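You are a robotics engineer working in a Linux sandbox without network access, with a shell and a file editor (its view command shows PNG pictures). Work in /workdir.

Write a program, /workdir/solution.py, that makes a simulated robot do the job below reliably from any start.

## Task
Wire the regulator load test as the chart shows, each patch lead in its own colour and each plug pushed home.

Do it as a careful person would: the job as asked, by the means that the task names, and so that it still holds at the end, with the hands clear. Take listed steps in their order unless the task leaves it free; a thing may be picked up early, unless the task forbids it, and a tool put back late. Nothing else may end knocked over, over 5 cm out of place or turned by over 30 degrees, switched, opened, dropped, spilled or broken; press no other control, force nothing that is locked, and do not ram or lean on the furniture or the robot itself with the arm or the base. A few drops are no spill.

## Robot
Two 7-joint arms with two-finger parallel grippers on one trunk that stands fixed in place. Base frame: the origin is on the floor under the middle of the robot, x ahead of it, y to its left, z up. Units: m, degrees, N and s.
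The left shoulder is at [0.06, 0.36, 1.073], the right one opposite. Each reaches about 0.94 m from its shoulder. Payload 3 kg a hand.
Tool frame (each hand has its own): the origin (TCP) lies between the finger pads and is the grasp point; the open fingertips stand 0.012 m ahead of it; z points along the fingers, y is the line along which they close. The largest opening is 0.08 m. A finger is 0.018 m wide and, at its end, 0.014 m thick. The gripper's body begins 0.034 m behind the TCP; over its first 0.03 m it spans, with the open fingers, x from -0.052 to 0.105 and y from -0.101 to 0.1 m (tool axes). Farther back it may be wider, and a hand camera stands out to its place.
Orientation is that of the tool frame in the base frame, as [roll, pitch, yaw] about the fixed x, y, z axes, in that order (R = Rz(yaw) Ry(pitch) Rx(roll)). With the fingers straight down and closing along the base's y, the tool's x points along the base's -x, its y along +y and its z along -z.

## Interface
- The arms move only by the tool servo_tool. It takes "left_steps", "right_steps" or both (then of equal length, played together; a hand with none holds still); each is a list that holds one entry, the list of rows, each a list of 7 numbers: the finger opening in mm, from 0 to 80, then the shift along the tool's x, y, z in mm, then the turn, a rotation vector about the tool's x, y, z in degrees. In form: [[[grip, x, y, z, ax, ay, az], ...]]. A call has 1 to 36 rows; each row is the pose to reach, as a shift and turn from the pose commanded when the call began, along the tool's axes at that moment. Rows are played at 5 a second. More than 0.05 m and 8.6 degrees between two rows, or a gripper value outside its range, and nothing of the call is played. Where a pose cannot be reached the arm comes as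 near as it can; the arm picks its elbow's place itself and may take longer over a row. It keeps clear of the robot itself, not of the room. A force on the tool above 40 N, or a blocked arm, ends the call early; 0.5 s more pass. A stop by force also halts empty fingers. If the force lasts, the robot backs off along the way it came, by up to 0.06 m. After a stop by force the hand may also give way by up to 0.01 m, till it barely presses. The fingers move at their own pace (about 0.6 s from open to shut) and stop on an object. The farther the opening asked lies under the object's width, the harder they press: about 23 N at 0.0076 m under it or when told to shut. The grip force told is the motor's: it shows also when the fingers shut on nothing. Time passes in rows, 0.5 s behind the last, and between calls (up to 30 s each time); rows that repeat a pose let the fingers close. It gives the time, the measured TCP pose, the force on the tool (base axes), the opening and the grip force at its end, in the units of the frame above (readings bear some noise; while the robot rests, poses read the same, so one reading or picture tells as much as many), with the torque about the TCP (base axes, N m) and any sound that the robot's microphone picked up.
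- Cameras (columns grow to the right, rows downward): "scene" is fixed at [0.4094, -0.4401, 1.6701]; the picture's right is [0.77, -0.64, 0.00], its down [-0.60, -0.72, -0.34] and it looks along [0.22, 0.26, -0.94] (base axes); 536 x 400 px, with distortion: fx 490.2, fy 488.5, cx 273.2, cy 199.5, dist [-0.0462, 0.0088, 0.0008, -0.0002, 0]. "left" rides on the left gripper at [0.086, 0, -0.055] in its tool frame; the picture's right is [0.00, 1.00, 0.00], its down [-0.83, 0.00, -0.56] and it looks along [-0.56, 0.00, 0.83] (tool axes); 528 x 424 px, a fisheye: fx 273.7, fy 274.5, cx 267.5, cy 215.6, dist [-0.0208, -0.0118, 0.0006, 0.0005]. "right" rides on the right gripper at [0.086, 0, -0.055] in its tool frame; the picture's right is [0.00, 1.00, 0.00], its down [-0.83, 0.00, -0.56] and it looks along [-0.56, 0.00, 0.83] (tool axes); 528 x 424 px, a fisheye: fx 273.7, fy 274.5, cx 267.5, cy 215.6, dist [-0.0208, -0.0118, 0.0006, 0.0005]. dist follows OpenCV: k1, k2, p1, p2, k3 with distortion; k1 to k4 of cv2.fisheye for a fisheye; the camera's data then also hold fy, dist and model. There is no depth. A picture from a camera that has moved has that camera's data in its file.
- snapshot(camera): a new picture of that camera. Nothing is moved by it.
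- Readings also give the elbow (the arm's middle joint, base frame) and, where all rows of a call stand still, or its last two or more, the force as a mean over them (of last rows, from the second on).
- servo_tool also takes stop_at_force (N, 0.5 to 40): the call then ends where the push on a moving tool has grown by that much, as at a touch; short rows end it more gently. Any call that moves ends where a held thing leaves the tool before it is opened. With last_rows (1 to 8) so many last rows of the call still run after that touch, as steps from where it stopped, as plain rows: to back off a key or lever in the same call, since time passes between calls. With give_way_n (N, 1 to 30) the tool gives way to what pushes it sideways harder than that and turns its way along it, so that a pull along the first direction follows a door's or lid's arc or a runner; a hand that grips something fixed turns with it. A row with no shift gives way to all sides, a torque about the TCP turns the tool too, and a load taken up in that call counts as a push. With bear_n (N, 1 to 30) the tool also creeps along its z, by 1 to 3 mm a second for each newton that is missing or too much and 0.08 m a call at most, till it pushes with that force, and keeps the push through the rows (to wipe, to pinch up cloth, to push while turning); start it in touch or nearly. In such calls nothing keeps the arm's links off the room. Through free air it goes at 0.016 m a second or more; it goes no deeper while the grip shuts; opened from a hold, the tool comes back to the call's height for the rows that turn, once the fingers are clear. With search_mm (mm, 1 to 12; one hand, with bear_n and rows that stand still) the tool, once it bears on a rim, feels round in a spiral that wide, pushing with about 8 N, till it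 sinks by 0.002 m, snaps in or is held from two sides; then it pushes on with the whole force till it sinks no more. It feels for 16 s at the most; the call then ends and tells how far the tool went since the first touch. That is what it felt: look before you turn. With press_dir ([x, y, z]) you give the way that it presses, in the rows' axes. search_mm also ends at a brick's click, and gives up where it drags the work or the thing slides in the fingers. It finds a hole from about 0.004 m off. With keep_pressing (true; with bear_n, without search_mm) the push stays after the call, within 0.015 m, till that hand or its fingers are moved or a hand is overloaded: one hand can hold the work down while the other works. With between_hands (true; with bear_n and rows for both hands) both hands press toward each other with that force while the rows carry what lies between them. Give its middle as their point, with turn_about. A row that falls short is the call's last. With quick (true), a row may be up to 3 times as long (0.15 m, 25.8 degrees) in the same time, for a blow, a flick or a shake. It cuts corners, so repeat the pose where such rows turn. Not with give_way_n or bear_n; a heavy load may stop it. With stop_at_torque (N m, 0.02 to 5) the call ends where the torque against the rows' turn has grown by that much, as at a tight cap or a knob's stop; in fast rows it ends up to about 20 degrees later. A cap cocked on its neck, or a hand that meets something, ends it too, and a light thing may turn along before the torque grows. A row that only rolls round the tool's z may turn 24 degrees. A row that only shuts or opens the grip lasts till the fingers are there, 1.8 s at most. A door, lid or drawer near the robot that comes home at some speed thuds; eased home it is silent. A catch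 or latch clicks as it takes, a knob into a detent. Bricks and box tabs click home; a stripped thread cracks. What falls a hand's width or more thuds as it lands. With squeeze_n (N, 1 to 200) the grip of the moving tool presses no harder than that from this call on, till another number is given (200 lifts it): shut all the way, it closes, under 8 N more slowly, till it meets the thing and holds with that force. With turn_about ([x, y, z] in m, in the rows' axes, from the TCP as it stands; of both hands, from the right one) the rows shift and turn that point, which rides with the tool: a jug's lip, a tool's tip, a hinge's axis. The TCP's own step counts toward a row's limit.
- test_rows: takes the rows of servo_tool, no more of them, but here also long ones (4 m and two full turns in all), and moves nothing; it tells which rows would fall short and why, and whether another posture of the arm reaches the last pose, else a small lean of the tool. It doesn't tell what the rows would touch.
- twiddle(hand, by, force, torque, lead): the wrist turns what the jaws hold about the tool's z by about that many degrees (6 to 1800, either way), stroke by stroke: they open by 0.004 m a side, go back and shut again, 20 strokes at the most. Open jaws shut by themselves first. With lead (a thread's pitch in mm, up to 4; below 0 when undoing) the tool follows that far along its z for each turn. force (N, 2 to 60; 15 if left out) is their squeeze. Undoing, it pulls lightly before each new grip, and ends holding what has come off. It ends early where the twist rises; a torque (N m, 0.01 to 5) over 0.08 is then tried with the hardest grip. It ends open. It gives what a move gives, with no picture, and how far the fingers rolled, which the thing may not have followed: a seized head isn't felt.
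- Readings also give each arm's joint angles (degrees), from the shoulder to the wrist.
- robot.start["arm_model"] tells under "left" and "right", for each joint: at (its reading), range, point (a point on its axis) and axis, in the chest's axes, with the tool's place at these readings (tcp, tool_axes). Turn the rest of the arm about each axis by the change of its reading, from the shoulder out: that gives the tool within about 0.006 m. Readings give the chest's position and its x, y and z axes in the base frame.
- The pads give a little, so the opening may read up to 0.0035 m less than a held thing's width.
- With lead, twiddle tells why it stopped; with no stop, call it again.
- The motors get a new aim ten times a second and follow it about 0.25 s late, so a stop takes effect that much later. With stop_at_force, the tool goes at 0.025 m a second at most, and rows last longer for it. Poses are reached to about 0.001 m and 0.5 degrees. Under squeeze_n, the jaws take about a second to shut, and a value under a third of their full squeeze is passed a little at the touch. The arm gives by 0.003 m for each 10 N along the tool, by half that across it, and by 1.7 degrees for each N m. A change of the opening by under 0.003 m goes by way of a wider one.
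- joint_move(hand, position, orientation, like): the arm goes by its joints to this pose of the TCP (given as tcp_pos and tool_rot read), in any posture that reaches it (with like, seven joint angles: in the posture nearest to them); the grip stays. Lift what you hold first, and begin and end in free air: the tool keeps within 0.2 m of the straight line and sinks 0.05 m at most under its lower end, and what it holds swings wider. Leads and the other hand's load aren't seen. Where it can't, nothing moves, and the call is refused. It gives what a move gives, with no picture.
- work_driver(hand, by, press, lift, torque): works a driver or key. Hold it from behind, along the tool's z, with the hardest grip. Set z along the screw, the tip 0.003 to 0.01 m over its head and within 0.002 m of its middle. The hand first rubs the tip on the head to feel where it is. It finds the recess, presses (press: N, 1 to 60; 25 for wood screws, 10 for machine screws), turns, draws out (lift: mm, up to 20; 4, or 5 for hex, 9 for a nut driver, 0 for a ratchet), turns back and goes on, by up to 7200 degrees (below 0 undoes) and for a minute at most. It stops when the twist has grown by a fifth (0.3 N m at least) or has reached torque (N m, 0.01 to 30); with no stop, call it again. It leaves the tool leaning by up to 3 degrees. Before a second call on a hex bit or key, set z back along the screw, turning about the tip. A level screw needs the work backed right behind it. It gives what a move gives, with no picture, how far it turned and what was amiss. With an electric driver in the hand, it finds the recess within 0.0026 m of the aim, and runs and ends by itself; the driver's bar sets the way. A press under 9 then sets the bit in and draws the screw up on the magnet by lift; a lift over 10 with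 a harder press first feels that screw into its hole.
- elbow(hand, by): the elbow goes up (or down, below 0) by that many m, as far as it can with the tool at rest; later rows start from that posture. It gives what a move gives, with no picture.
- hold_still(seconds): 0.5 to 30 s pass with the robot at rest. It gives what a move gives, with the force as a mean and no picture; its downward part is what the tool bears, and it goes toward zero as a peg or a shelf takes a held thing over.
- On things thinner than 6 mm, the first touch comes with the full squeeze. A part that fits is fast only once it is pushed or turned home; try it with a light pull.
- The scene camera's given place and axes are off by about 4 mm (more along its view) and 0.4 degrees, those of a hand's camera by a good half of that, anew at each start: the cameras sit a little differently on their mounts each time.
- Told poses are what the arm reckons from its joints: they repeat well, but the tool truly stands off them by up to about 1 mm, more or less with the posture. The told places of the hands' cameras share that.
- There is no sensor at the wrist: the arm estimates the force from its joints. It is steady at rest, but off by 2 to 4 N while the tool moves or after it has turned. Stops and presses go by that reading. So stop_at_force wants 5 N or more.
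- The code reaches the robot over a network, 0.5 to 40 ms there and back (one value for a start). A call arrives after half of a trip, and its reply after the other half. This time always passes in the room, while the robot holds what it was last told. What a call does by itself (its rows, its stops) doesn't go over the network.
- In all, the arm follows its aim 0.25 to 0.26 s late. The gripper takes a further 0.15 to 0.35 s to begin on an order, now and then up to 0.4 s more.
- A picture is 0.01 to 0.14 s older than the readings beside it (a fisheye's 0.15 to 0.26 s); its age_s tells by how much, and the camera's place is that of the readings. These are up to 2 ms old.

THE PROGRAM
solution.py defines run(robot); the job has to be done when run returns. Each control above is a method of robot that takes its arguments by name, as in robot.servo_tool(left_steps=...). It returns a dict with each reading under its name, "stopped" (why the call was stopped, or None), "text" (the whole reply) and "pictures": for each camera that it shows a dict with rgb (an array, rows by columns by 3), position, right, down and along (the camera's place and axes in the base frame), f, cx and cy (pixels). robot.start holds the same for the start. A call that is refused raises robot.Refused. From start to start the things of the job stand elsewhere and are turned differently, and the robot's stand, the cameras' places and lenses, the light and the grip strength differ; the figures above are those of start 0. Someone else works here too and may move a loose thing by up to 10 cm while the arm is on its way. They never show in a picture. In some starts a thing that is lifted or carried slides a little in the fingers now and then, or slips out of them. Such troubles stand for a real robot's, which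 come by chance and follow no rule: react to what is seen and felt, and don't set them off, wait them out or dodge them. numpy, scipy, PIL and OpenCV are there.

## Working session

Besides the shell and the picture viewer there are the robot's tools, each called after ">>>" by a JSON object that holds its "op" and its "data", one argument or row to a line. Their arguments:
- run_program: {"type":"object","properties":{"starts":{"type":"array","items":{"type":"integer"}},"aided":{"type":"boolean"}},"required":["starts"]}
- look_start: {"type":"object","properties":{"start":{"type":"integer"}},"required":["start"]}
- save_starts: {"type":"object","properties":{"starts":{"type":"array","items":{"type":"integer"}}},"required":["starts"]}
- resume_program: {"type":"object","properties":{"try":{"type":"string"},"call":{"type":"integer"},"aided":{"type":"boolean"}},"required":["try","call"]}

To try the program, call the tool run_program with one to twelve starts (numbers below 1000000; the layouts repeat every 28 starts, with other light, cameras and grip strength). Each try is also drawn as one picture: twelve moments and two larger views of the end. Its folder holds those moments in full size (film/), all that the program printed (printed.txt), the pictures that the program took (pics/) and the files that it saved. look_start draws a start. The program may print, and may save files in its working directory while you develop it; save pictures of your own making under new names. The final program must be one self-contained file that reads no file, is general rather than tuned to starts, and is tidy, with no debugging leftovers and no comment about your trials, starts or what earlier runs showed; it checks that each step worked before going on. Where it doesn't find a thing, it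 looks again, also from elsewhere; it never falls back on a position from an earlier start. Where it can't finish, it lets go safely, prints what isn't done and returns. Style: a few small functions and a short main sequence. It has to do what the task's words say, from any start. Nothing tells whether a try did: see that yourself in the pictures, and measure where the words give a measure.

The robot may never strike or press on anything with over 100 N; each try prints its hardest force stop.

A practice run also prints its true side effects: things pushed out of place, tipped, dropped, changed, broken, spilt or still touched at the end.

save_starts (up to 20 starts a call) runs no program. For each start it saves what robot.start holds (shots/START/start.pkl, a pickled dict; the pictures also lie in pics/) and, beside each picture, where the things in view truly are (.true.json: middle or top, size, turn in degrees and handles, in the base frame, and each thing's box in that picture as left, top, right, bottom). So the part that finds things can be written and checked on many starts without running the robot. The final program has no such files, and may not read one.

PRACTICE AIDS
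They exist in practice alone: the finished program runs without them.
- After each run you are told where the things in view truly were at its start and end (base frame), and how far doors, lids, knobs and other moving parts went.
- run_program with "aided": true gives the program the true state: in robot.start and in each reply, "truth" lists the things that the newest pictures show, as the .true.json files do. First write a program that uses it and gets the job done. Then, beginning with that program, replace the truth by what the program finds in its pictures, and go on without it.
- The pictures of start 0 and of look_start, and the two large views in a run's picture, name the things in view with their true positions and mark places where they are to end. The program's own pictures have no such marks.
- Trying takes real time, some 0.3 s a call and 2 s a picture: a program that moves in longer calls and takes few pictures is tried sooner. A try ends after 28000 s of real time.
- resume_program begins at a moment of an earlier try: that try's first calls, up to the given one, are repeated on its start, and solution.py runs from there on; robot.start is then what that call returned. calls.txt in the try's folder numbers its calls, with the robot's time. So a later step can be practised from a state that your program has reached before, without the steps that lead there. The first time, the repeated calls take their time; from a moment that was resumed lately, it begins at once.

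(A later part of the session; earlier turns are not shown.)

```bash
cd /workdir && ls && wc -l main.py && sed -n 1,420p main.py
```

```text
cal0.npy
cam.py
devtail.py
e1.py
e2.py
e3.py
e4.py
kin.py
lg.sh
lib0.py
log.txt
main.py
main_v1.py
main_v2.py
meas1.py
meas2.py
mk.sh
mkx.py
mont.py
pics
rd.sh
rl.py
runs
seg.sh
sh.py
shots
sl.sh
solution.py
st.sh
start0
t1.py
t10.py
t11.py
t2.py
t3.py
t4.py
t5.py
t6.py
t7.py
t8.py
t9.py
tr.py
v
976 main.py
"""Wires the regulator load test with the right hand and its camera.

Each plug is found in two pictures and taken with the hand leaning over its lead, so that a quarter
turn stands it upright over its socket. A plug that can't be taken so is first laid where it can.
"""
from collections import Counter, namedtuple
from functools import cache, partial
from itertools import product

import cv2
import numpy as np
from scipy.optimize import least_squares
from scipy.spatial.transform import Rotation

# The chart: each lead's left and right socket, in the order of wiring.
CHART = {"black": ("SUPPLY -", "IN -"), "yellow": ("METER COM", "IN +"), "red": ("METER A", "SUPPLY +"),
         "blue": ("OUT -", "LOAD -"), "green": ("OUT +", "LOAD +")}
# Each socket's place to the left of the row's middle.
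SOCKETS = {"METER A": 0.21, "METER COM": 0.17, "SUPPLY +": 0.108, "SUPPLY -": 0.068, "IN +": 0.009,
           "IN -": -0.031, "OUT -": -0.071, "OUT +": -0.111, "LOAD +": -0.17, "LOAD -": -0.21}
RED_SOCKETS = ("METER A", "SUPPLY +", "IN +", "OUT +", "LOAD +")
TABLE, PANEL = 0.75, 0.788                           # heights of the table and of the sockets
FRONT_EDGE, RIGHT_EDGE, WALL = -0.29, -0.35, -0.40   # from the row's middle
PIN, MIDDLE, LENGTH = 0.016, 0.029, 0.054            # along a plug, from its tip
RADIUS = 0.006
LEAN = 40                                            # between fingers and pin, for plugging in
PINCH = np.array([-0.004, 0, 0.008])                 # where the fingertips hold a plug, in the tool frame
SHOULDER = np.array([0.06, -0.36, 1.073])
UP = np.array([0.0, 0.0, 1.0])
CELL = 0.002                                         # of the maps of the bench

Plug = namedtuple("Plug", "tip axis")                # the axis points from the lead to the pin's tip
Grasp = namedtuple("Grasp", "cost pos rot gap")
rng = np.random.default_rng(0)


# ---------------------------------------------------------------- geometry

def unit(v):
    return v / np.maximum(np.linalg.norm(v, axis=-1, keepdims=True), 1e-9)


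def turn(axes, degrees):
    return Rotation.from_euler(axes, degrees, degrees=True).as_matrix()


def attitude(yaw, tilt):
    """Tool axes; with no yaw, a tilt above zero points the fingers back toward the robot."""
    return turn("yz", [180 + tilt, yaw])


def direction(yaw, pitch):
    """A plug's axis; with no yaw, the pin points toward the robot, and down by the pitch."""
    yaw, pitch = np.broadcast_arrays(np.radians(yaw), np.radians(pitch))
    return -np.stack([np.cos(yaw) * np.cos(pitch), np.sin(yaw) * np.cos(pitch), np.sin(pitch)], -1)


def yaw_pitch(axis):
    return np.degrees([np.arctan2(-axis[1], -axis[0]), np.arctan2(-axis[2], np.hypot(*axis[:2]))])


def wrap(degrees):
    return (degrees + 180) % 360 - 180


def middle(plug):
    return plug.tip - MIDDLE * plug.axis


def lean(held):
    """The angle from the fingers to the pin of a plug that is given in the tool frame."""
    return np.degrees(np.arctan2(held.axis[..., 0], held.axis[..., 2]))


def lattice(xs, ys, zs):
    return np.stack(np.meshgrid(xs, ys, zs, indexing="ij"), -1)


def finger_drop(rot):
    """How far the fingertips' lowest edge is under the TCP."""
    return 0.009 * abs(rot[2, 0]) - 0.012 * rot[2, 2]


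@cache
def hand_points(gap):
    """Points on the fingers, palm, wrist, camera and rear box, in the tool frame."""
    across = np.arange(-102, 103, 12)
    parts = [lattice([-20, 0, 20], across, -36), lattice([-26, 26], across, [-52, -68]),
             lattice([-33, 33], across, [-84, -100]),
             lattice([-46, 46], [-30, -10, 10, 30], [-102, -118, -134]),
             lattice([-50, 0, 50], [-50, 0, 50], [-160, -210, -270]),
             lattice([-50, -39, -28], [-14, -7, 0, 7, 14], [-46, -52, -60, -74, -88]),
             lattice([80, 97], [-13, 0, 13], -48), lattice(112, [-13, 0, 13], -68)]
    for side in (-1, 1):
        parts.append(lattice(np.linspace(-9, 9, 7), side * (gap / 2 + np.linspace(0, 14, 6)), [12, 8, 3]))
        parts.append(lattice([-10, 10], side * (gap / 2 + 26), -22))
    return np.concatenate([part.reshape(-1, 3) for part in parts]) / 1000


def parts_in_view(gap):
    """The corners of convex pieces of the palm and fingers, in the tool frame."""
    parts = [lattice([-40, 19], [y, y + 10], [-36, -60]) for y in range(-100, 100, 10)]
    for side in (-1, 1):
        for corners in ([(0, 10), (12, 10), (0, -9), (14, -9)], [(4, -9), (14, -9), (8, -36), (27, -36), (27, -26)]):
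            parts.append(np.array([(x, side * (gap / 2 + y), z) for x in (-9, 9) for y, z in corners]))
    return [part / 1000 for part in parts]


def in_reach(pos, rot):
    """Whether the wrist of these poses is within the arm's length of the shoulder."""
    shoulder = (SHOULDER - pos) @ rot + [0, 0, 0.207]
    return np.hypot(np.hypot(shoulder[..., 0], shoulder[..., 1]) - 0.088, shoulder[..., 2]) < 0.70


# ---------------------------------------------------------------- pictures

class View:
    """A picture with its camera, the latter corrected by the shift and turn in `mount`."""

    def __init__(self, picture, mount=np.zeros(6)):
        self.picture = picture
        self.remount(mount)
        rows, cols = np.indices(picture["rgb"].shape[:2])
        self.hidden = np.uint8(np.hypot(cols - picture["cx"], rows - picture["cy"]) > 0.99 * picture["f"])
        self.light = np.log(cv2.GaussianBlur(picture["rgb"].astype(np.float32), (0, 0), 0.6) + 8)
        value = self.light.max(2)
        tint = (value - self.light.min(2)) + (value < np.median(value))
        grey = np.median(self.light[tint <= max(0.25, np.percentile(tint, 5))], 0)
        r, g, b = cv2.split(self.light - grey)
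        hues = {"red": (r - np.maximum(g, b) - 0.15) / 0.55, "yellow": (np.minimum(r, g) - b - 0.13) / 0.35,
                "green": (g - np.maximum(r, b) - 0.05) / 0.28, "blue": (b - np.maximum(r, g) - 0.18) / 0.32}
        self.colour = {name: np.clip(hue, 0, 1.3) for name, hue in hues.items()}
        hueless = np.clip(2.2 - 2 * sum(self.colour.values()), 0, 1)
        self.colour["black"] = np.maximum(grey.max() - value, 0) / 0.55 * hueless

    def remount(self, mount):
        axes = np.column_stack([self.picture[name] for name in ("right", "down", "along")])
        self.pos = self.picture["position"] + axes @ mount[:3]
        self.rot = axes @ Rotation.from_rotvec(mount[3:]).as_matrix()

    def project(self, points):
        """Columns and rows of points of the base frame."""
        lens, k = self.picture, [float(c) for c in self.picture["dist"]]
        x, y, z = np.moveaxis(((points - self.pos) @ self.rot).astype(np.float32), -1, 0)
        off = np.hypot(x, y) + 1e-9
        r = np.arctan2(off, z)
        if lens["model"] != "fisheye":
            r = np.tan(np.minimum(r, 1.0))
        scale = r * (1 + r * r * (k[0] + r * r * k[1])) / off
        if lens["model"] == "fisheye":
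            scale += (r * r * r) ** 2 * r * (k[2] + r * r * k[3]) / off
        return lens["cx"] + lens["f"] * scale * x, lens["cy"] + lens["fy"] * scale * y

    def sample(self, layer, points):
        """A layer's values at a 2-D array of points; NaN where they are unseen."""
        u, v = np.float32(self.project(points))
        values = cv2.remap(layer, u, v, cv2.INTER_LINEAR, borderMode=cv2.BORDER_REPLICATE)
        values[cv2.remap(self.hidden, u, v, cv2.INTER_NEAREST, borderValue=1) > 0] = np.nan
        return values

    def hide(self, corners):
        """Marks what lies behind a convex part of the hand as unseen."""
        pixels = np.column_stack(self.project(corners.reshape(-1, 3))).astype(np.int32)
        cv2.fillConvexPoly(self.hidden, cv2.convexHull(pixels), 1)


def disc(metres):
    size = int(metres / CELL) | 1
    return cv2.getStructuringElement(cv2.MORPH_ELLIPSE, (size, size))


def patches(view, colour, plane):
    """How much things narrower than 3 cm stand out in this colour on a plane; NaN where unseen."""
    flat = view.sample(view.colour[colour], plane)
    ground = cv2.morphologyEx(np.nan_to_num(flat, nan=9), cv2.MORPH_CLOSE, disc(0.008))
    flat -= cv2.morphologyEx(ground, cv2.MORPH_OPEN, disc(0.03))
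    return flat / np.clip(cv2.dilate(np.nan_to_num(flat), disc(0.008)), 0.8, 1.5)


# Half a plug's outline, in mm: back from the tip, sideways, toward its rim, and the outward normal
# (sideways, forward).
BODY = np.array([[s, 6.2, 0, 1, 0] for s in (18, 21, 25, 30, 35, 40)]
                + [[16, 3.2, 4.5, 0, 1], [16, 4.4, 3.4, 0, 1], [44, 4.7, 0, 0.8, -0.6],
                   [48, 2.9, 0, 1, 0], [52, 2.5, 0, 1, 0], [57, 1.9, 0, 1, 0]])
METAL = np.array([[s, 2, 0, 1, 0] for s in (2, 5, 8, 11)] + [[0, 0.6, 1, 0, 1]])


def outline(view, plugs, shape):
    """Points of the outlines that the plugs have in a view, and their normals."""
    back, side, rim, out, ahead = np.vstack([shape, shape * [1, -1, 1, -1, 1]]).T[..., None]
    tip, axis = plugs.tip[:, None], plugs.axis[:, None]
    sight = unit(tip - PIN * axis - view.pos)
    across = unit(np.cross(axis, sight))
    depth = np.cross(across, axis) * -np.sign(np.sum(axis * sight, -1, keepdims=True))
    return (tip + (side * across + rim * depth - back * axis) / 1000,
            out * across + ahead * np.cross(sight, across))


def likeness(view, colour, plugs):
    """From 0 to 1: how well the plugs fill a patch of their colour that ends at a bare pin."""
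    points, normals = outline(view, plugs, BODY)
    spine = plugs.tip[:, None] - np.array([[3], [8], [23], [29], [35], [41]]) / 1000 * plugs.axis[:, None]
    inner, outer, spine = (view.sample(view.colour[colour], p)
                           for p in (points - 0.002 * normals, points + 0.0025 * normals, spine))
    bare = spine[:, 2:].min(1) - spine[:, :2].mean(1)
    full = np.clip(spine[:, 2:].max(1) - np.fmin.reduce(outer, 1), 0.8, None)[:, None] * 0.8
    edges = np.clip(np.nan_to_num((inner - outer) / full, nan=0.5), -0.3, 1).reshape(-1, 2, len(BODY))
    return 0.5 * edges.mean((1, 2)) + 0.25 * edges.min(1).mean(1) + 0.25 * np.clip(bare / full[:, 0], 0, 1)


def sharpness(view, colour, plugs):
    """How closely the plugs' outlines follow edges of the picture."""
    pixel = np.linalg.norm(plugs.tip[0] - view.pos) / view.picture["f"]
    points, normals = outline(view, plugs, np.vstack([BODY, METAL]))
    layers = np.dstack([view.light, view.colour[colour]])
    step = view.sample(layers, points - pixel * normals) - view.sample(layers, points + pixel * normals)
    edge = np.linalg.norm(step[..., :3], axis=-1)
    coloured = np.tile(np.arange(len(BODY) + len(METAL)) < len(BODY), 2)
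    edge = np.where(coloured, 0.5 * edge + np.maximum(step[..., 3], 0), edge)
    return np.nan_to_num(edge / (edge + 0.6), nan=0.45).mean(1)


def over_views(measure, views, colour, plugs):
    """The mean of a measure over the views that show each plug."""
    values = np.array([measure(view, colour, plugs) for view in views])
    return np.nansum(values, 0) / (np.isfinite(values).sum(0) + 0.05)


def climb(score, best, spread, rounds=9, count=300):
    """The parameters that score best, by a narrowing random search."""
    centre, cov = best, np.diag(np.square(spread))
    for _ in range(rounds):
        trials = np.vstack([best, rng.multivariate_normal(centre, cov, count, method="cholesky")])
        elite = trials[np.argsort(-score(trials))[:count // 10]]
        best, centre, cov = elite[0], elite.mean(0), 0.15 * cov + np.cov(elite.T)
    return best


def lying(params):
    """Plugs from rows of the body's middle, yaw and pitch."""
    axis = direction(params[..., 3], params[..., 4])
    return Plug(params[..., :3] + MIDDLE * axis, axis)


def lowest(plugs):
    """The heights of the plugs' lowest points."""
    back, radius = np.array([[0, 0.017, 0.042, LENGTH], [0.002, RADIUS, RADIUS, 0.0025]])
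    rise = plugs.axis[..., 2:]
    return (plugs.tip[..., 2:] - back * rise - radius * np.sqrt(1 - np.minimum(rise ** 2, 1))).min(-1)


def plausible(views, colour, params):
    """The likeness of plugs, a little less for those that don't rest on the table."""
    plugs = lying(params)
    height = lowest(plugs) - TABLE
    return (over_views(likeness, views, colour, plugs) - 40 * np.maximum(-height - 0.001, 0)
            - 0.05 * np.tanh(np.abs(height) / 0.01) - 0.0005 * np.abs(params[:, 4]))


def fit_plug(views, colour, guess):
    """The best fit to the views near a guess: its score (0 unless all views show it) and the plug."""
    def exact(params):
        return over_views(sharpness, views, colour, lying(params)) + 0.5 * plausible(views, colour, params)

    best = np.r_[middle(guess), yaw_pitch(guess.axis)]
    best = climb(lambda params: plausible(views, colour, params), best, [0.003] * 3 + [10, 8], 5)
    best = climb(exact, best, [0.001] * 3 + [3, 5])
    scores = [measure(view, colour, lying(best[None])) for view in views for measure in (likeness, sharpness)]
    return np.nan_to_num(np.mean(scores)), lying(best)


def blobs(view, colour, plane):
    """Points of a plane behind which the view shows something of a plug's colour and width."""
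    bulk = cv2.GaussianBlur(np.clip(np.nan_to_num(patches(view, colour, plane)) * 2 - 0.4, 0, 1), (0, 0), 2)
    while bulk.max() > 0.52:
        row, col = np.unravel_index(bulk.argmax(), bulk.shape)
        cv2.circle(bulk, (int(col), int(row)), 6, 0, -1)
        yield plane[row, col]


def find_plugs(views, colour, bench, anywhere=False):
    """The loose plugs of a colour, likeliest first; on and behind the rig only if `anywhere`."""
    ways = np.array(list(product(range(0, 360, 15), (0, 20, 45, 70))))
    guesses = []
    for view in views:
        for spot in blobs(view, colour, bench.plane):
            if not anywhere and not bench.in_front(spot):
                continue
            ray = (view.pos - spot) / (view.pos - spot)[2]
            places = spot + np.arange(0.002, 0.06 if anywhere else 0.025, 0.005)[:, None] * ray
            places = places[places[:, 2] > bench.lookup(bench.solid, places)]
            if len(places):
                params = np.array([np.r_[place, 0, 0] for place in places])[:, None] + np.pad(ways, [(0, 0), (3, 0)])
                params = params.reshape(-1, 5)
                scores = plausible(views, colour, params)
                guesses.append((scores.max(), lying(params[scores.argmax()])))
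    found = []
    for score, guess in sorted(guesses, key=lambda item: -item[0])[:16]:
        if score > 0.25 and all(np.linalg.norm(middle(guess) - middle(p)) > 0.008 or guess.axis @ p.axis < 0.8 for _, p in found):
            found.append(fit_plug(views, colour, guess))
    plugs = []
    for score, plug in sorted(found, key=lambda item: -item[0]):
        print("  cand", colour, round(score, 2), middle(plug).round(4), yaw_pitch(plug.axis).round(1))  # DEV
        if score > 0.56 and all(np.linalg.norm(middle(plug) - middle(p)) > 0.0105 for p in plugs + bench.seated()):
            plugs.append(plug)
    return plugs[:len(bench.vacant(colour))]


def fit_held(view, colour, hand, held):
    """The plug in the fingers as the picture shows it: slid along its axis, or clearly turned."""
    def shifted(params):
        angle = np.radians(lean(held) + params[..., 2])
        axis = np.stack([np.sin(angle), 0 * angle, np.cos(angle)], -1)
        shift = params[..., :1] * held.axis + params[..., 1:2] * np.cross(held.axis, [0, 1, 0])
        return Plug(held.tip + 0.032 * (axis - held.axis) + shift + params[..., 3:] * [0, 1, 0], axis)

    def score(params, scale):
        tip, axis = shifted(params)
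        return (over_views(sharpness, [view], colour, Plug(hand.pos + tip @ hand.rot.T, axis @ hand.rot.T))
                - 0.004 * np.sum((params / scale) ** 2, 1))

    fits = []
    for scale, handicap in (([0.004, 0.0001, 0.2, 0.0015], 0), ([0.004, 0.0015, 25, 0.0015], 0.07)):
        best = climb(partial(score, scale=scale), np.zeros(4), scale, 10, 1000)
        fits.append((score(best[None], scale)[0] - handicap, best))
    print("  held fit", [(round(float(f[0]), 3), (f[1] * [1000, 1000, 1, 1000]).round(1).tolist()) for f in fits])  # DEV
    return shifted(max(fits, key=lambda fit: fit[0])[1])


# ---------------------------------------------------------------- the bench

class Bench:
    """The rig's place, what is plugged in, and maps of heights round it (x back, y left)."""

    CORNER = np.array([-0.40, -0.52])

    def __init__(self, x, y, yaw):
        self.origin, self.yaw, self.rot = np.array([x, y, 0.0]), yaw, turn("z", yaw)
        self.plugged = set()
        cells = lattice(np.arange(self.CORNER[0], 0.3, CELL), np.arange(self.CORNER[1], 0.6, CELL), TABLE + 0.004)
        self.plane = self.world(cells[:, :, 0])
        self.x, self.y = cells[:, :, 0, 0], cells[:, :, 0, 1]
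        self.solid = np.full(self.x.shape, TABLE)
        for front, back, half, top in ((-0.033, 0.083, 0.25, TABLE + 0.008), (-0.02, 0.07, 0.236, PANEL)):
            self.solid[(self.x > front) & (self.x < back) & (np.abs(self.y) < half)] = top
        self.clutter = {colour: np.zeros(self.x.shape) for colour in CHART}

    def world(self, points):
        return np.asarray(points) @ self.rot.T + self.origin

    def local(self, points):
        return (points - self.origin) @ self.rot

    def socket(self, name):
        return self.world([0, SOCKETS[name], PANEL])

    def vacant(self, colour):
        return [name for name in CHART[colour] if name not in self.plugged]

    def seated(self):
        return [Plug(self.socket(name) - PIN * UP, -UP) for name in self.plugged]

    def in_front(self, point):
        x, y, _ = self.local(point)
        return x > FRONT_EDGE - 0.01 and RIGHT_EDGE - 0.01 < y < 0.36 and (x < -0.025 or abs(y) > 0.28 and x < 0.05)

    def lookup(self, heights, points):
        cell = np.rint((self.local(points)[..., :2] - self.CORNER) / CELL).astype(int)
        cell = np.clip(cell, 0, np.array(heights.shape) - 1)
        return heights[cell[..., 0], cell[..., 1]]

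    def obstacles(self):
        """Heights that the hand has to stay over: rig, seated plugs, chart and wall, with margins."""
        heights = self.solid + np.where(self.solid > TABLE, 0.003, -0.001)
        heights[(np.abs(self.x - 0.042) < 0.015) & (np.abs(self.y + 0.05) < 0.047)] = PANEL + 0.02
        for name in self.plugged:
            heights[np.hypot(self.x, self.y - SOCKETS[name]) < 0.007] = PANEL + 0.044
        heights = np.where(self.x > 0.08, PANEL + 2 * (self.x - 0.08), heights)
        heights[self.y < WALL + 0.01] = 2
        return cv2.dilate(heights, disc(0.008))

    def note_clutter(self, views):
        """Maps the plugs and leads on the table, as far as the views show it."""
        for colour, heights in self.clutter.items():
            least = np.fmin.reduce([patches(view, colour, self.plane) for view in views])
            mask = ((least > 0.5) & (self.solid == TABLE)).astype(np.uint8)
            thick = cv2.morphologyEx(mask, cv2.MORPH_OPEN, disc(0.009))
            seen = np.isfinite(least)
            heights[seen] = (mask * (TABLE + 0.004) + thick * 0.008)[seen]

    def clear_strip(self, colour, name):
        """The y near that socket, and toward the lead's other one, where the fewest other leads lie."""
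        others = sum(heights > 0 for lead, heights in self.clutter.items() if lead != colour)
        lying_at = self.y[(others > 0) & (np.abs(self.x + 0.13) < 0.08)]
        between = np.mean([SOCKETS[end] for end in CHART[colour]])
        return min(np.clip(SOCKETS[name] + np.arange(-0.1, 0.11, 0.01), -0.2, 0.2),
                   key=lambda y: np.exp(-((lying_at - y) / 0.03) ** 2).sum() + 500 * abs(y - between))

    def clutter_round(self, colour, plug):
        """The clutter without that plug and the start of its lead."""
        offset = (self.plane - plug.tip)[..., :2]
        back = np.clip(-offset @ unit(plug.axis[:2]), 0, LENGTH)[..., None]
        away = np.linalg.norm(offset + back * unit(plug.axis[:2]), axis=-1)
        return np.max([heights * (away > (0.011 if name in (colour, "black") else 0))
                       for name, heights in self.clutter.items()], 0)


def rig_pattern(yaw, cell):
    """The red, yellow, green and blue of the rig's top, seen from above."""
    points = lattice(np.arange(-34, 35) * cell, np.arange(-85, 86) * cell, 0.0)[:, :, 0] @ turn("z", yaw)
    x, y = points[..., 0], points[..., 1]
    rings = sum(np.hypot(x, y - SOCKETS[name]) < 0.008 for name in RED_SOCKETS)
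    boxes = [(np.abs(x - 0.025) < 0.045) & (np.abs(y - mid) < half)
             for mid, half in ((0.19, 0.045), (-0.05, 0.08), (0.09, 0.045))]
    pattern = np.dstack([10 * rings] + boxes).astype(np.float32)
    return pattern - pattern.mean((0, 1))


def spot_rig(views, cell=0.003):
    """The bench, to a few mm, from the colours of the instruments."""
```

```bash
cd /workdir && sed -n 420,1100p main.py
```

```text
    """The bench, to a few mm, from the colours of the instruments."""
    plane = lattice(np.arange(0.4, 1.05, cell), np.arange(-0.8, 0.4, cell), PANEL)[:, :, 0]
    seen = sum(np.nan_to_num(view.sample(np.dstack([view.colour[name] for name in ("red", "yellow", "green", "blue")]), plane))
               for view in views)
    matches = {yaw: cv2.matchTemplate(seen, rig_pattern(yaw, cell), cv2.TM_CCORR) for yaw in range(-12, 13)}
    yaw = max(matches, key=lambda key: matches[key].max())
    row, col = np.unravel_index(matches[yaw].argmax(), matches[yaw].shape)
    return Bench(*plane[row + 34, col + 85, :2], yaw)


def spot_ring(view, near):
    """The pixel at the middle of the red socket near that point, or None."""
    steps = np.arange(-100, 101) * 0.00025
    plane = lattice(steps, steps, 0.0)[:, :, 0]
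    radius = np.linalg.norm(plane[56:-56, 56:-56], axis=-1)
    ring = cv2.GaussianBlur(((radius > 0.0033) & (radius < 0.0082)).astype(np.float32), (0, 0), 2)
    red = view.sample(view.colour["red"], near + plane)
    if np.isnan(red).any() or red.max() < 0.3:
        return None
    match = cv2.matchTemplate(red, ring - ring.mean(), cv2.TM_CCORR)
    row, col = np.unravel_index(match.argmax(), match.shape)
    if np.corrcoef(red[row:row + 89, col:col + 89].ravel(), ring.ravel())[0, 1] > 0.85:
        return np.array(view.project(near + plane[row + 44, col + 44]))
    return None


def calibrate(views, rough):
    """The bench and the camera's mount that fit the red sockets in all views, or None."""
    marks = [(view, name, spot_ring(view, rough.socket(name))) for view in views for name in RED_SOCKETS]
    marks = [mark for mark in marks if mark[2] is not None]
    if len(marks) < 10:
        return None

    def misfit(p):
        for view in views:
            view.remount(p[4:] / 1000)
        origin, rot = rough.origin + p[:3] / 1000, turn("z", rough.yaw + p[3] / 5)
        errors = [view.project(origin + rot @ [0, SOCKETS[name], PANEL]) - pixel for view, name, pixel in marks]
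        return np.r_[np.ravel(errors) / 0.6, p[2] / 0.4, p[4:7] / 1.5, p[7:] / 4]

    fit = least_squares(lambda p: misfit(p - 100), np.full(10, 100.0), loss="soft_l1", diff_step=1e-3)
    p = fit.x - 100
    print("calib", len(marks), p.round(1).tolist(), np.sqrt(np.mean(fit.fun ** 2)).round(2), rough.origin[:2] + p[:2] / 1000)  # DEV
    x, y = rough.origin[:2] + p[:2] / 1000
    return Bench(x, y, rough.yaw + p[3] / 5), p[4:] / 1000


# ---------------------------------------------------------------- the hand

class Arm:
    """The arm's kinematics, for choosing postures that keep it off the wall on its right."""

    REST = np.array([20, 30, 0, 120, -8, 30, 0])
    PULL = np.array([0, 0, 0.01, 0, 0.015, 0, 0.001])

    def __init__(self, model, chest):
        self.at, self.range, self.axes = (np.array(model[name]) for name in ("at", "range", "axis"))
        self.points, self.tcp = np.add(model["point"], chest), np.add(model["tcp"], chest)
        self.tool, self.wall = np.transpose(model["tool_axes"]), -np.inf

    def chain(self, angles):
        """The tool's pose and the joints' places."""
        rot, shift, joints = np.eye(3), np.zeros(3), []
        turns = Rotation.from_rotvec(unit(self.axes) * (angles - self.at)[:, None], degrees=True)
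        for point, step in zip(self.points, turns.as_matrix()):
            joints.append(shift + rot @ point)
            rot = rot @ step
            shift = joints[-1] - rot @ point
        return shift + rot @ self.tcp, rot @ self.tool, np.array(joints)

    def posture(self, pos, rot):
        """The joint angles for a pose with the elbow up and the wrist unflipped, or None."""
        def misfit(angles):
            tcp, axes, joints = self.chain(angles)
            near_wall = np.maximum(self.wall + np.array([0.22, 0.13]) - joints[[3, 5], 1], 0)
            return np.r_[1000 * (tcp - pos), 200 * (axes - rot).ravel(), 30 * near_wall,
                         self.PULL * (angles - self.REST)]

        fit = least_squares(misfit, self.REST, bounds=(self.range + [1, -1]).T, max_nfev=40)
        return fit.x if np.abs(fit.fun).max() < 1 else None


class Hand:
    """One arm: its latest readings, straight moves and its camera."""

    def __init__(self, robot, side):
        self.robot, self.side, self.grip, self.mount, self.heard = robot, side, 80, np.zeros(6), ""
        self.arm = Arm(robot.start["arm_model"][side], robot.start["chest position"])
        self.shortfall = np.zeros(3)
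        self.read(robot.start)

    def read(self, reply):
        self.pos = np.array(reply[self.side + "_tcp_pos"])
        self.rot = turn("xyz", reply[self.side + "_tool_rot"])
        self.gap, self.angles = reply[self.side + "_finger_gap"], np.array(reply[self.side + "_joint angles"])
        self.heard += " " + str(reply.get("heard", ""))
        return reply["stopped"]

    def row(self, pos, rot):
        """The shift (mm) and turn (degrees) from here to a pose."""
        return np.r_[(pos - self.pos) @ self.rot * 1000, Rotation.from_matrix(self.rot.T @ rot).as_rotvec(degrees=True)]

    def steps(self, rows):
        return {self.side + "_steps": [[[float(self.grip), *map(float, row)] for row in rows]]}

    def play(self, rows, **options):
        return self.read(self.robot.servo_tool(**self.steps(rows), **options))

    def move(self, pos, rot=None, grip=None, step=40, **options):
        """Goes straight to a pose by `step` mm a row; tells why it stopped early, if it did."""
        self.grip = self.grip if grip is None else grip
        rows = self.row(self.pos - self.shortfall, self.rot), self.row(pos - self.shortfall, self.rot if rot is None else rot)
        span = rows[1] - rows[0]
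        count = min(int(max(np.linalg.norm(span[:3]) / step, np.linalg.norm(span[3:]) / 8)) + 1, 36)
        stopped = self.play(np.linspace(*rows, count + 1)[1:], **options)
        held_back = not stopped and np.linalg.norm(pos - self.pos) > 0.002
        self.shortfall = (pos - self.pos) * held_back    # the next rows count from the aim, not from the tool
        return stopped

    def travel(self, pos, rot):
        """Goes to a pose by the joints, in legs short enough to keep near the straight line."""
        goal = self.arm.posture(pos, rot)
        if goal is None:
            return self.move(pos, rot, step=25)
        halfway, (bulge, half_turned, _) = (self.pos + pos) / 2, self.arm.chain((self.angles + goal) / 2)
        if np.linalg.norm(bulge - halfway) > 0.01 and np.linalg.norm(self.row(pos, rot)) > 40:
            if self.reaches(halfway, half_turned) and (stopped := self.travel(halfway, half_turned)):
                return stopped
        angles = Rotation.from_matrix(rot).as_euler("xyz", degrees=True)
        try:
            return self.read(self.robot.joint_move(hand=self.side, position=pos.tolist(), orientation=angles.tolist(),
                                                   like=goal.tolist()))
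        except self.robot.Refused:
            return self.move(pos, rot, step=25)

    def set_grip(self, grip):
        if grip != self.grip:
            self.grip = grip
            self.play(np.zeros((2, 6)))

    def squeeze(self, force):
        self.play(np.zeros((3, 6)), squeeze_n=force)

    def press(self, force, search):
        """Bears down, feeling round for a hole."""
        self.play(np.zeros((2, 6)), bear_n=force, search_mm=search, press_dir=(-UP @ self.rot).tolist())

    def reaches(self, pos, rot):
        return self.arm.posture(pos, rot) is not None

    def rise(self, height):
        if self.pos[2] < height - 0.005:
            self.move(np.r_[self.pos[:2], height], step=25)

    def holds(self):
        return 0.009 < self.gap < 0.0135

    def look(self, masked=True):
        """A view, once the arm has come to rest."""
        self.read(self.robot.hold_still(seconds=0.6))
        view = View(self.robot.snapshot(camera=self.side)["pictures"][self.side], self.mount)
        for part in parts_in_view(self.gap * 1000) if masked else []:
            view.hide(self.pos + part @ self.rot.T)
        return view


def look_from(hand, bench, x, y, z, yaw=0, tilt=5):
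    """A view with the open hand at this pose of the bench's frame, or nearer if that is too far."""
    pos, rot = bench.world([x, y, z]), attitude(bench.yaw + yaw, tilt)
    while not in_reach(pos, rot):
        pos[:2] += 0.01 * unit((SHOULDER - pos)[:2])
    hand.travel(pos, rot)
    hand.set_grip(80)
    return hand.look()


def survey(robot, hand):
    """Finds the rig and calibrates the hand's camera on it; gives the bench and views of the table."""
    views = [View(picture) for picture in robot.start["pictures"].values()]
    for y in (-0.2, -0.4, 0.0):
        rough = spot_rig(views)
        hand.arm.wall = rough.origin[1] + WALL
        views = [look_from(hand, rough, *pose) for pose in (
            (-0.15, -0.2, 0.95), (-0.15, 0, 0.95), (-0.15, 0.2, 0.95), (-0.05, 0.13, 0.89, 0, -35),
            (-0.06, 0.06, 0.89, -35, 0), (-0.06, -0.1, 0.89, 35, 0), (-0.05, -0.1, 0.89, 0, -35))]
        fit = calibrate(views, rough)
        if fit:
            bench, hand.mount = fit
            return bench, views[:3]
        hand.travel(np.array([0.55, y, 1.08]), attitude(0, 0))
        views = [hand.look(), View(robot.snapshot(camera="scene")["pictures"]["scene"])]
    return None, []


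def seek(hand, bench, colour, near):
    """Looks for a lead's loose plugs: near a point first, then all over the bench."""
    first = np.clip(bench.local(near)[1], -0.19, 0.25)
    for x, y, z in ((-0.13, first, 0.94), (-0.14, -0.17, 0.97), (-0.14, 0.2, 0.97), (-0.03, first, 0.98), (-0.2, 0, 0.97)):
        sides = sorted((y - 0.06, y + 0.06), key=lambda side: abs(side - bench.local(hand.pos)[1]))
        views = [look_from(hand, bench, x, side, z) for side in sides]
        bench.note_clutter(views)
        plugs = find_plugs(views, colour, bench) or find_plugs(views, colour, bench, anywhere=True)
        if plugs:
            return plugs
    return []


# ---------------------------------------------------------------- taking a plug

def in_tool(plug, pos, rot):
    """A plug in the tool frame, once the fingers have shut on it at this pose."""
    axis = unit(plug.axis @ rot * [1, 0, 1])
    return Plug((middle(plug) - pos) @ rot * [1, 0, 1] + MIDDLE * axis, axis)


def hold(angle, ahead, out):
    """A plug in the tool frame at this lean, its middle ahead of the TCP and out toward the fingertips."""
    axis = turn("y", angle)[:, 2]
    return Plug((MIDDLE + ahead) * axis + out * np.sign(angle) * np.cross(axis, [0, 1, 0]), axis)


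def grasp_place(plug, rot, ahead=0.0, deeper=0.0):
    """The TCP's place for taking a plug with the very fingertips, so that the hand can lean over it."""
    angle = lean(Plug(None, plug.axis @ rot))
    held = hold(angle, ahead + np.interp(abs(angle), (LEAN, 140), (0.005, -0.007)),
                np.interp(abs(angle), (LEAN, 70, 90, 110), (0.0086, 0.0115, 0.0105, 0.0115)) - deeper)
    pos = middle(plug) - rot @ middle(held)
    pos[..., 2] = np.maximum(pos[..., 2], TABLE + finger_drop(rot))
    return pos


def crowding(bench, clutter, points):
    """How deep, in mm summed over the points, the hand reaches into plugs and leads."""
    return 1000 * np.maximum(bench.lookup(clutter, points) - points[..., 2], 0).sum(-1)


def grasps(bench, colour, plug):
    """The ways to take a plug that keep the hand off the rig, best first."""
    obstacles, clutter, free = bench.obstacles(), bench.clutter_round(colour, plug), []
    for yaw, tilt in product(wrap(yaw_pitch(plug.axis)[0] + np.arange(0, 360, 15)), range(-40, 91 - LEAN, 10)):
        rot = attitude(yaw, tilt)
        angle, skew = lean(Plug(None, plug.axis @ rot)), np.arcsin(min(abs(plug.axis @ rot[:, 1]), 1))
        if not (-110 < yaw < 170 and LEAN - 8 < abs(angle) < 125 and skew < 1.06):
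            continue
        cost = 3 * skew + abs(abs(angle) - LEAN) / 50 + 3 * (angle < 0) + skew * abs(abs(angle) - 90) / 15
        for ahead, play in product((0, -0.005, 0.005), (10, 6)):
            pos, gap = grasp_place(plug, rot, ahead, 0.005 * min(skew, 0.5)), 12 / np.cos(skew) + 18 * np.tan(skew) + play
            points = pos + np.vstack([hand_points(round(gap)), hand_points(14)]) @ rot.T
            if in_reach(pos, rot) and np.all(points[:, 2] > bench.lookup(obstacles, points)):
                free.append(Grasp(cost + 150 * abs(ahead) + (10 - play) / 20 + crowding(bench, clutter, points) / 15,
                                  pos, rot, gap))
    return sorted(free, key=lambda grasp: grasp.cost)


def best_grasp(hand, bench, colour, plug):
    options = grasps(bench, colour, plug)
    return next((g for g in options[:4] + options[4::3] if hand.reaches(g.pos - 0.005 * UP, g.rot)), None)


def look_closely(hand, bench, colour, plug, grasp):
    """Measures a plug from beside and from over its grasp; None if it is no longer there."""
    aside = grasp.rot[:, 1] * np.sign(grasp.rot[:, 1] @ (bench.world([-0.3, -0.1, TABLE]) - grasp.pos))
    hand.set_grip(4)
    hand.travel(grasp.pos + 0.1 * aside + 0.085 * UP, grasp.rot)
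    views = [hand.look()]
    hand.travel(grasp.pos + 0.07 * UP, grasp.rot)
    hand.move(grasp.pos + 0.025 * UP, grasp.rot, grip=45, step=10)
    views.append(hand.look())
    score, plug = fit_plug(views, colour, plug)
    print("  close", colour, round(score, 2), middle(plug).round(4), yaw_pitch(plug.axis).round(1))  # DEV
    if score < 0.5:
        return None
    yaw, pitch = yaw_pitch(plug.axis)
    if abs(pitch) < 4 and middle(plug)[2] < TABLE + RADIUS + 0.0015:
        sight = middle(plug) - views[1].pos
        plug = lying(np.r_[views[1].pos + sight * (TABLE + RADIUS - views[1].pos[2]) / sight[2], yaw, 0])
    return plug


def close_on(hand, plug, grasp):
    """Lowers the fingers round a plug and shuts them, once more and lower if they miss it."""
    hand.move(grasp.pos + 0.016 * UP, grasp.rot, grip=grasp.gap, step=4)
    for pos in (grasp.pos, grasp.pos - 0.004 * UP):
        touch = pos[2] - finger_drop(grasp.rot) < TABLE + 0.001
        stopped = hand.move(pos - 0.004 * touch * UP, grasp.rot, step=3, stop_at_force=8)
        if hand.pos[2] > grasp.pos[2] + 0.003:
            break
        hand.set_grip(0)
        if hand.holds():
            gauge = hand.pos[2] - finger_drop(hand.rot) - TABLE
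            return in_tool(plug, hand.pos - gauge * UP * bool(touch and stopped and gauge < 0.001), hand.rot)
        hand.set_grip(grasp.gap)
        if touch:
            break
    return None


def pick(hand, bench, colour, plug):
    """Takes a plug and gives its place in the tool frame, ready for plugging in; None if the hand is empty."""
    for _ in range(3):
        grasp = best_grasp(hand, bench, colour, plug)
        if grasp is None:
            break
        print("  grasp cost %.2f" % grasp.cost, grasp.pos.round(4), "gap", round(grasp.gap), "lean", round(lean(in_tool(plug, grasp.pos, grasp.rot))), "tilt", round(np.degrees(np.arcsin(grasp.rot[2, 0]))))  # DEV
        row = hand.row(grasp.pos + 0.025 * UP, grasp.rot)
        if np.linalg.norm(row[:3]) < 15 and np.linalg.norm(row[3:]) < 22:
            held = close_on(hand, plug, grasp)
            if held and plug.axis[2] == 0 and abs(lean(held) - LEAN) < 2 and abs(plug.axis @ hand.rot[:, 1]) < 0.1:
                return held
            if held:
                return lean_over(hand, bench, colour, held, plug)
            break
        hand.rise(grasp.pos[2] + 0.085)
        plug = look_closely(hand, bench, colour, plug, grasp)
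        if plug is None:
            break
    hand.rise(0.87)
    return None


def clear_places(bench, colour, plug):
    """Places on the table where the hand can lean over a plug, best first."""
    anchors = [bench.socket(name) for name in CHART[colour] if name in bench.plugged]
    obstacles, own = cv2.dilate(bench.obstacles(), disc(0.01)), bench.clutter[colour]
    own[own < TABLE + 0.01] = 0
    clutter = cv2.dilate(bench.clutter_round(colour, plug), disc(0.012))
    spots = bench.world(lattice(np.arange(FRONT_EDGE + 0.05, -0.1, 0.012), np.arange(-0.25, 0.3, 0.012),
                                TABLE + RADIUS).reshape(-1, 3))
    places = []
    for yaw in bench.yaw + np.array([0, -15, 15, -30, 30, -45, 45]):
        axis, rot = direction(yaw, 0), attitude(yaw, 90 - LEAN)
        pos = grasp_place(Plug(spots + MIDDLE * axis, axis), rot)
        points = pos[:, None] + hand_points(14) @ rot.T
        bed = spots[:, None] + np.arange(-0.04, 0.03, 0.002)[:, None] * axis - RADIUS * UP
        cost = (np.log1p(crowding(bench, clutter, points) + crowding(bench, clutter, bed)) / 50
                + np.linalg.norm(spots - middle(plug), axis=1) / 2 + abs(yaw - bench.yaw) / 2000)
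        fits = in_reach(pos, rot) & np.all(points[..., 2] > bench.lookup(obstacles, points), 1)
        for anchor in anchors:
            lead = (spots - 0.025 * axis - anchor)[:, :2]
            fits &= np.linalg.norm(lead, axis=1) < 0.19
            cost += 0.1 * (1 - unit(lead) @ axis[:2])
        places += [(c, Plug(spot + MIDDLE * axis, axis)) for c, spot in zip(cost[fits], spots[fits])]
    return [place for _, place in sorted(places, key=lambda item: item[0])]


def laying_pose(held, place):
    """The pose that lays the held plug on a place, as flat as the hand can."""
    yaw, angle = yaw_pitch(place.axis)[0], lean(held)
    if angle < -20:
        rot = attitude(min(yaw + 180, 170), np.clip(-90 - angle, -25, 90 - LEAN))
    else:
        rot = attitude(yaw, np.clip(90 - angle, -25, 90 - LEAN))
    plug = Plug(rot @ held.tip, rot @ held.axis)
    pos = middle(place) - middle(plug)
    pos[2] = TABLE + 0.0005 + max(-lowest(plug), finger_drop(rot))
    return pos, rot


def set_on_table(hand, bench, colour, held, origin):
    """Brings the held plug down on a clear place near its origin."""
    hand.rise(min(hand.pos[2] + 0.04, 0.87))
    poses = [laying_pose(held, place) for place in clear_places(bench, colour, origin)[:200:8]]
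    pos, rot = next(((pos, rot) for pos, rot in poses if hand.reaches(pos - 0.005 * UP, rot)), laying_pose(held, origin))
    print("  lay", pos.round(3), Rotation.from_matrix(rot).as_euler("xyz", degrees=True).round())  # DEV
    hand.travel(np.r_[pos[:2], hand.pos[2]], hand.rot)
    hand.travel(pos + 0.025 * UP, rot)
    hand.move(pos, rot, step=5, stop_at_force=10)


def let_go(hand):
    hand.set_grip(22)
    hand.rise(0.87)


def lean_over(hand, bench, colour, held, origin):
    """Holds the plug lightly on the table while the hand leans over its lead; gives the new hold.

    A plug that is held the wrong way round is only laid there.
    """
    set_on_table(hand, bench, colour, held, origin)
    if lean(held) < 0 or not hand.holds():
        return let_go(hand)
    yaw = yaw_pitch(hand.rot @ held.axis)[0]
    rot = attitude(yaw, 90 - LEAN)
    spot = (hand.pos + hand.rot @ middle(held))[:2]
    pos = grasp_place(lying(np.r_[spot, TABLE + RADIUS, yaw, 0]), rot)
    hand.squeeze(3)
    hand.move(pos, rot, step=1)
    hand.move(pos - 0.004 * UP, rot, step=2, stop_at_force=8)
    hand.squeeze(200)
    needed = np.interp(lean(held), (LEAN, 70, 90, 120), (0.0086, 0.0117, 0.012, 0.015))
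    raised = max(needed - held.tip @ np.cross(held.axis, [0, 1, 0]), 0) + max(hand.pos[2] - pos[2] - 0.001, 0)
    plug = lying(np.r_[spot, TABLE + RADIUS + raised, yaw, -np.degrees(np.arctan(raised / 0.014))])
    return in_tool(plug, hand.pos, hand.rot)


# ---------------------------------------------------------------- plugging in

def over_socket(bench, name, held, height, before=0.0):
    """The pose that holds the plug upright, its tip this far over and before a socket."""
    rot = attitude(bench.yaw, -min(lean(held), LEAN + 1))
    return bench.socket(name) + bench.rot @ [-before, 0, height] - rot @ held.tip, rot


def depth(hand, held):
    return PANEL - (hand.pos + hand.rot @ held.tip)[2]


def peck(hand, bench, name, held, before):
    """Lowers the pin gently, this far before the socket; tells how deep it got."""
    if depth(hand, held) > -0.002:
        hand.move(hand.pos + (depth(hand, held) + 0.004) * UP, step=5)
    for height in (0.005, 0.003):
        hand.move(*over_socket(bench, name, held, height, before), step=5)
    hand.move(hand.pos - 0.011 * UP, step=2, stop_at_force=7)
    return depth(hand, held)


def find_hole(hand, bench, name, held):
    """Pecks along the line on which a plug can swing in the fingers, and feels round where it dips."""
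    depths = {}
    for before in np.array([0, -1, 1, -2, 2, -3, -4, 3, -5, -6]) * 0.0022:
        depths[before] = peck(hand, bench, name, held, before)
        deepest = max(depths, key=depths.get)
        on_panel = [d for d in depths.values() if d > depths[deepest] - 0.0025]
        if depths[deepest] > min(0.0025, min(on_panel) + 0.0009):
            break
    else:
        deepest = -0.002
    print("  pecks", [round(float(d) * 1000, 1) for d in depths.values()])  # DEV
    if deepest != before:
        peck(hand, bench, name, held, deepest)
    if depth(hand, held) < 0.005:
        hand.press(6, 4)
        print("  searched", round(depth(hand, held) * 1000, 1))  # DEV
    return 0.0022 < depth(hand, held) < 0.0135


def straighten(hand, bench, name, held):
    """Stands a plug upright whose tip is in the socket, letting it swing in a light grip."""
    reach = (held.tip - PINCH) @ held.axis
    axis = -UP @ hand.rot
    upright = Plug(held.tip + reach * (axis - held.axis), axis)
    shift = (bench.socket(name) - hand.pos - hand.rot @ upright.tip) @ bench.rot[:, 0]
    print("  straighten", round(shift * 1000, 1))  # DEV
    if abs(shift) < 0.003:
        return held
    hand.squeeze(5)
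    hand.move(hand.pos + shift * bench.rot[:, 0] - max(0.006 - depth(hand, upright), 0) * UP, step=0.5)
    hand.squeeze(200)
    return upright


def push(hand, held):
    """Pushes the plug down its socket; tells whether it snapped home."""
    hand.move(hand.pos - (PIN + 0.011 - depth(hand, held)) * UP, step=2.5, stop_at_force=28)
    print("  pushed", round(depth(hand, held) * 1000, 1), hand.heard, (hand.pos + hand.rot @ held.tip).round(4))  # DEV
    return "snap" in hand.heard


def push_afresh(hand, bench, name, sunk):
    """Lets a plug that stands in its socket right itself, grips it fully and pushes it home."""
    held = hold(LEAN - 8, 0.005, 0.002)
    hand.set_grip(18)
    for _ in range(2):
        hand.move(*over_socket(bench, name, held, -sunk), step=5, stop_at_force=12)
    hand.set_grip(0)
    return hand.holds() and push(hand, held)


def carry(hand, bench, colour, name, held):
    """Brings the held plug over its socket. A free lead goes over the others and lands on a clear strip."""
    hand.rise(0.82)
    x, y, _ = np.clip(bench.local(hand.pos), [-0.2, -0.25, 0], [-0.12, 0.25, 0])
    stops = [(x, y, 0.85)]
    if len(bench.vacant(colour)) == 2:
        strip = bench.clear_strip(colour, name)
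        stops = [(-0.2, y, 1.03), (-0.2, strip, 1.03), (-0.2, strip, 0.89)]
    for stop in stops:
        hand.travel(bench.world(stop), attitude(bench.yaw, 10))
    hand.travel(over_socket(bench, name, held, 0.035, 0.12)[0], attitude(bench.yaw, -15))
    hand.travel(*over_socket(bench, name, held, 0.018))


def plug_in(hand, bench, colour, name, held):
    """Carries the held plug to its socket and seats it; gives the plug if it is still in the hand."""
    carry(hand, bench, colour, name, held)
    for before in (0, -0.003, 0.003):
        if not hand.holds():
            break
        held = fit_held(hand.look(masked=False), colour, hand, held)
        if abs(lean(held) - LEAN) > 20 or held.tip @ held.axis < 0.026:
            break
        if find_hole(hand, bench, name, held, before):
            if push(hand, held) or push_afresh(hand, bench, name, min(depth(hand, held), 0.012)):
                bench.plugged.add(name)
                hand.set_grip(20)
                hand.move(hand.pos + bench.rot @ [-0.03, 0, 0.02], attitude(bench.yaw, -32), step=12)
                hand.look()  # DEV
                break
            held = hold(LEAN - 8, 0.005, 0.002)
        hand.move(hand.pos + (depth(hand, held) + 0.015) * UP, step=8)
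    hand.travel(bench.world([-0.11, SOCKETS[name], 0.87]), attitude(bench.yaw, -20))
    return held if hand.holds() else None


def socket_for(bench, colour, plug, plugs):
    """The left plug of a lead goes to its left socket, so that the lead isn't twisted."""
    vacant = bench.vacant(colour)
    left = np.cross(sum(p.axis for p in plugs), UP)
    return vacant[0] if all(middle(plug) @ left >= middle(p) @ left for p in plugs) else vacant[-1]


def advance(hand, bench, colour, places):
    """Takes one loose plug of a lead and plugs it in or lays it better; tells whether it went in."""
    plugs = seek(hand, bench, colour, places[colour])
    ranked = [(grasp.cost + 2 * abs(SOCKETS[socket_for(bench, colour, plug, plugs)]), k)
              for k, plug in enumerate(plugs) if (grasp := best_grasp(hand, bench, colour, plug))]
    print(colour, "ranked", np.round(ranked, 2).tolist(), [(bench.local(middle(p)).round(3).tolist(), yaw_pitch(p.axis).round().tolist()) for p in plugs])  # DEV
    if not ranked:
        return False
    plug = plugs[min(ranked)[1]]
    name, places[colour] = socket_for(bench, colour, plug, plugs), middle(plug)
    held = pick(hand, bench, colour, plug)
    if held:
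        held, places[colour] = plug_in(hand, bench, colour, name, held), bench.socket(name)
    if held:
        set_on_table(hand, bench, colour, held, plug)
        let_go(hand)
    print("==", colour, name, name in bench.plugged)  # DEV
    return name in bench.plugged


def wire(hand, bench, views):
    """Works through the leads; one that keeps failing waits till the others have had their turn."""
    bench.note_clutter(views)
    places = {colour: np.mean([middle(plug) for plug in find_plugs(views, colour, bench)] or [bench.origin], 0)
              for colour in CHART}
    setbacks = Counter()
    while todo := [colour for colour in CHART if bench.vacant(colour) and setbacks[colour] < 4]:
        colour = min(todo, key=lambda lead: setbacks[lead] // 3)
        went_in = advance(hand, bench, colour, places)
        setbacks[colour] = 0 if went_in else setbacks[colour] + 1


def run(robot):
    Hand(robot, "left").move(np.array([0.38, 0.5, 1.1]), attitude(0, 0))
    hand = Hand(robot, "right")
    bench, views = survey(robot, hand)
    if bench is None:
        print("Not done: the test rig wasn't found.")
        return
    wire(hand, bench, views)
    look_from(hand, bench, -0.16, 0, 0.95, 0, -15)
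    for colour in CHART:
        for name in bench.vacant(colour):
            print(f"Not done: the {colour} lead isn't plugged into {name}.")
```

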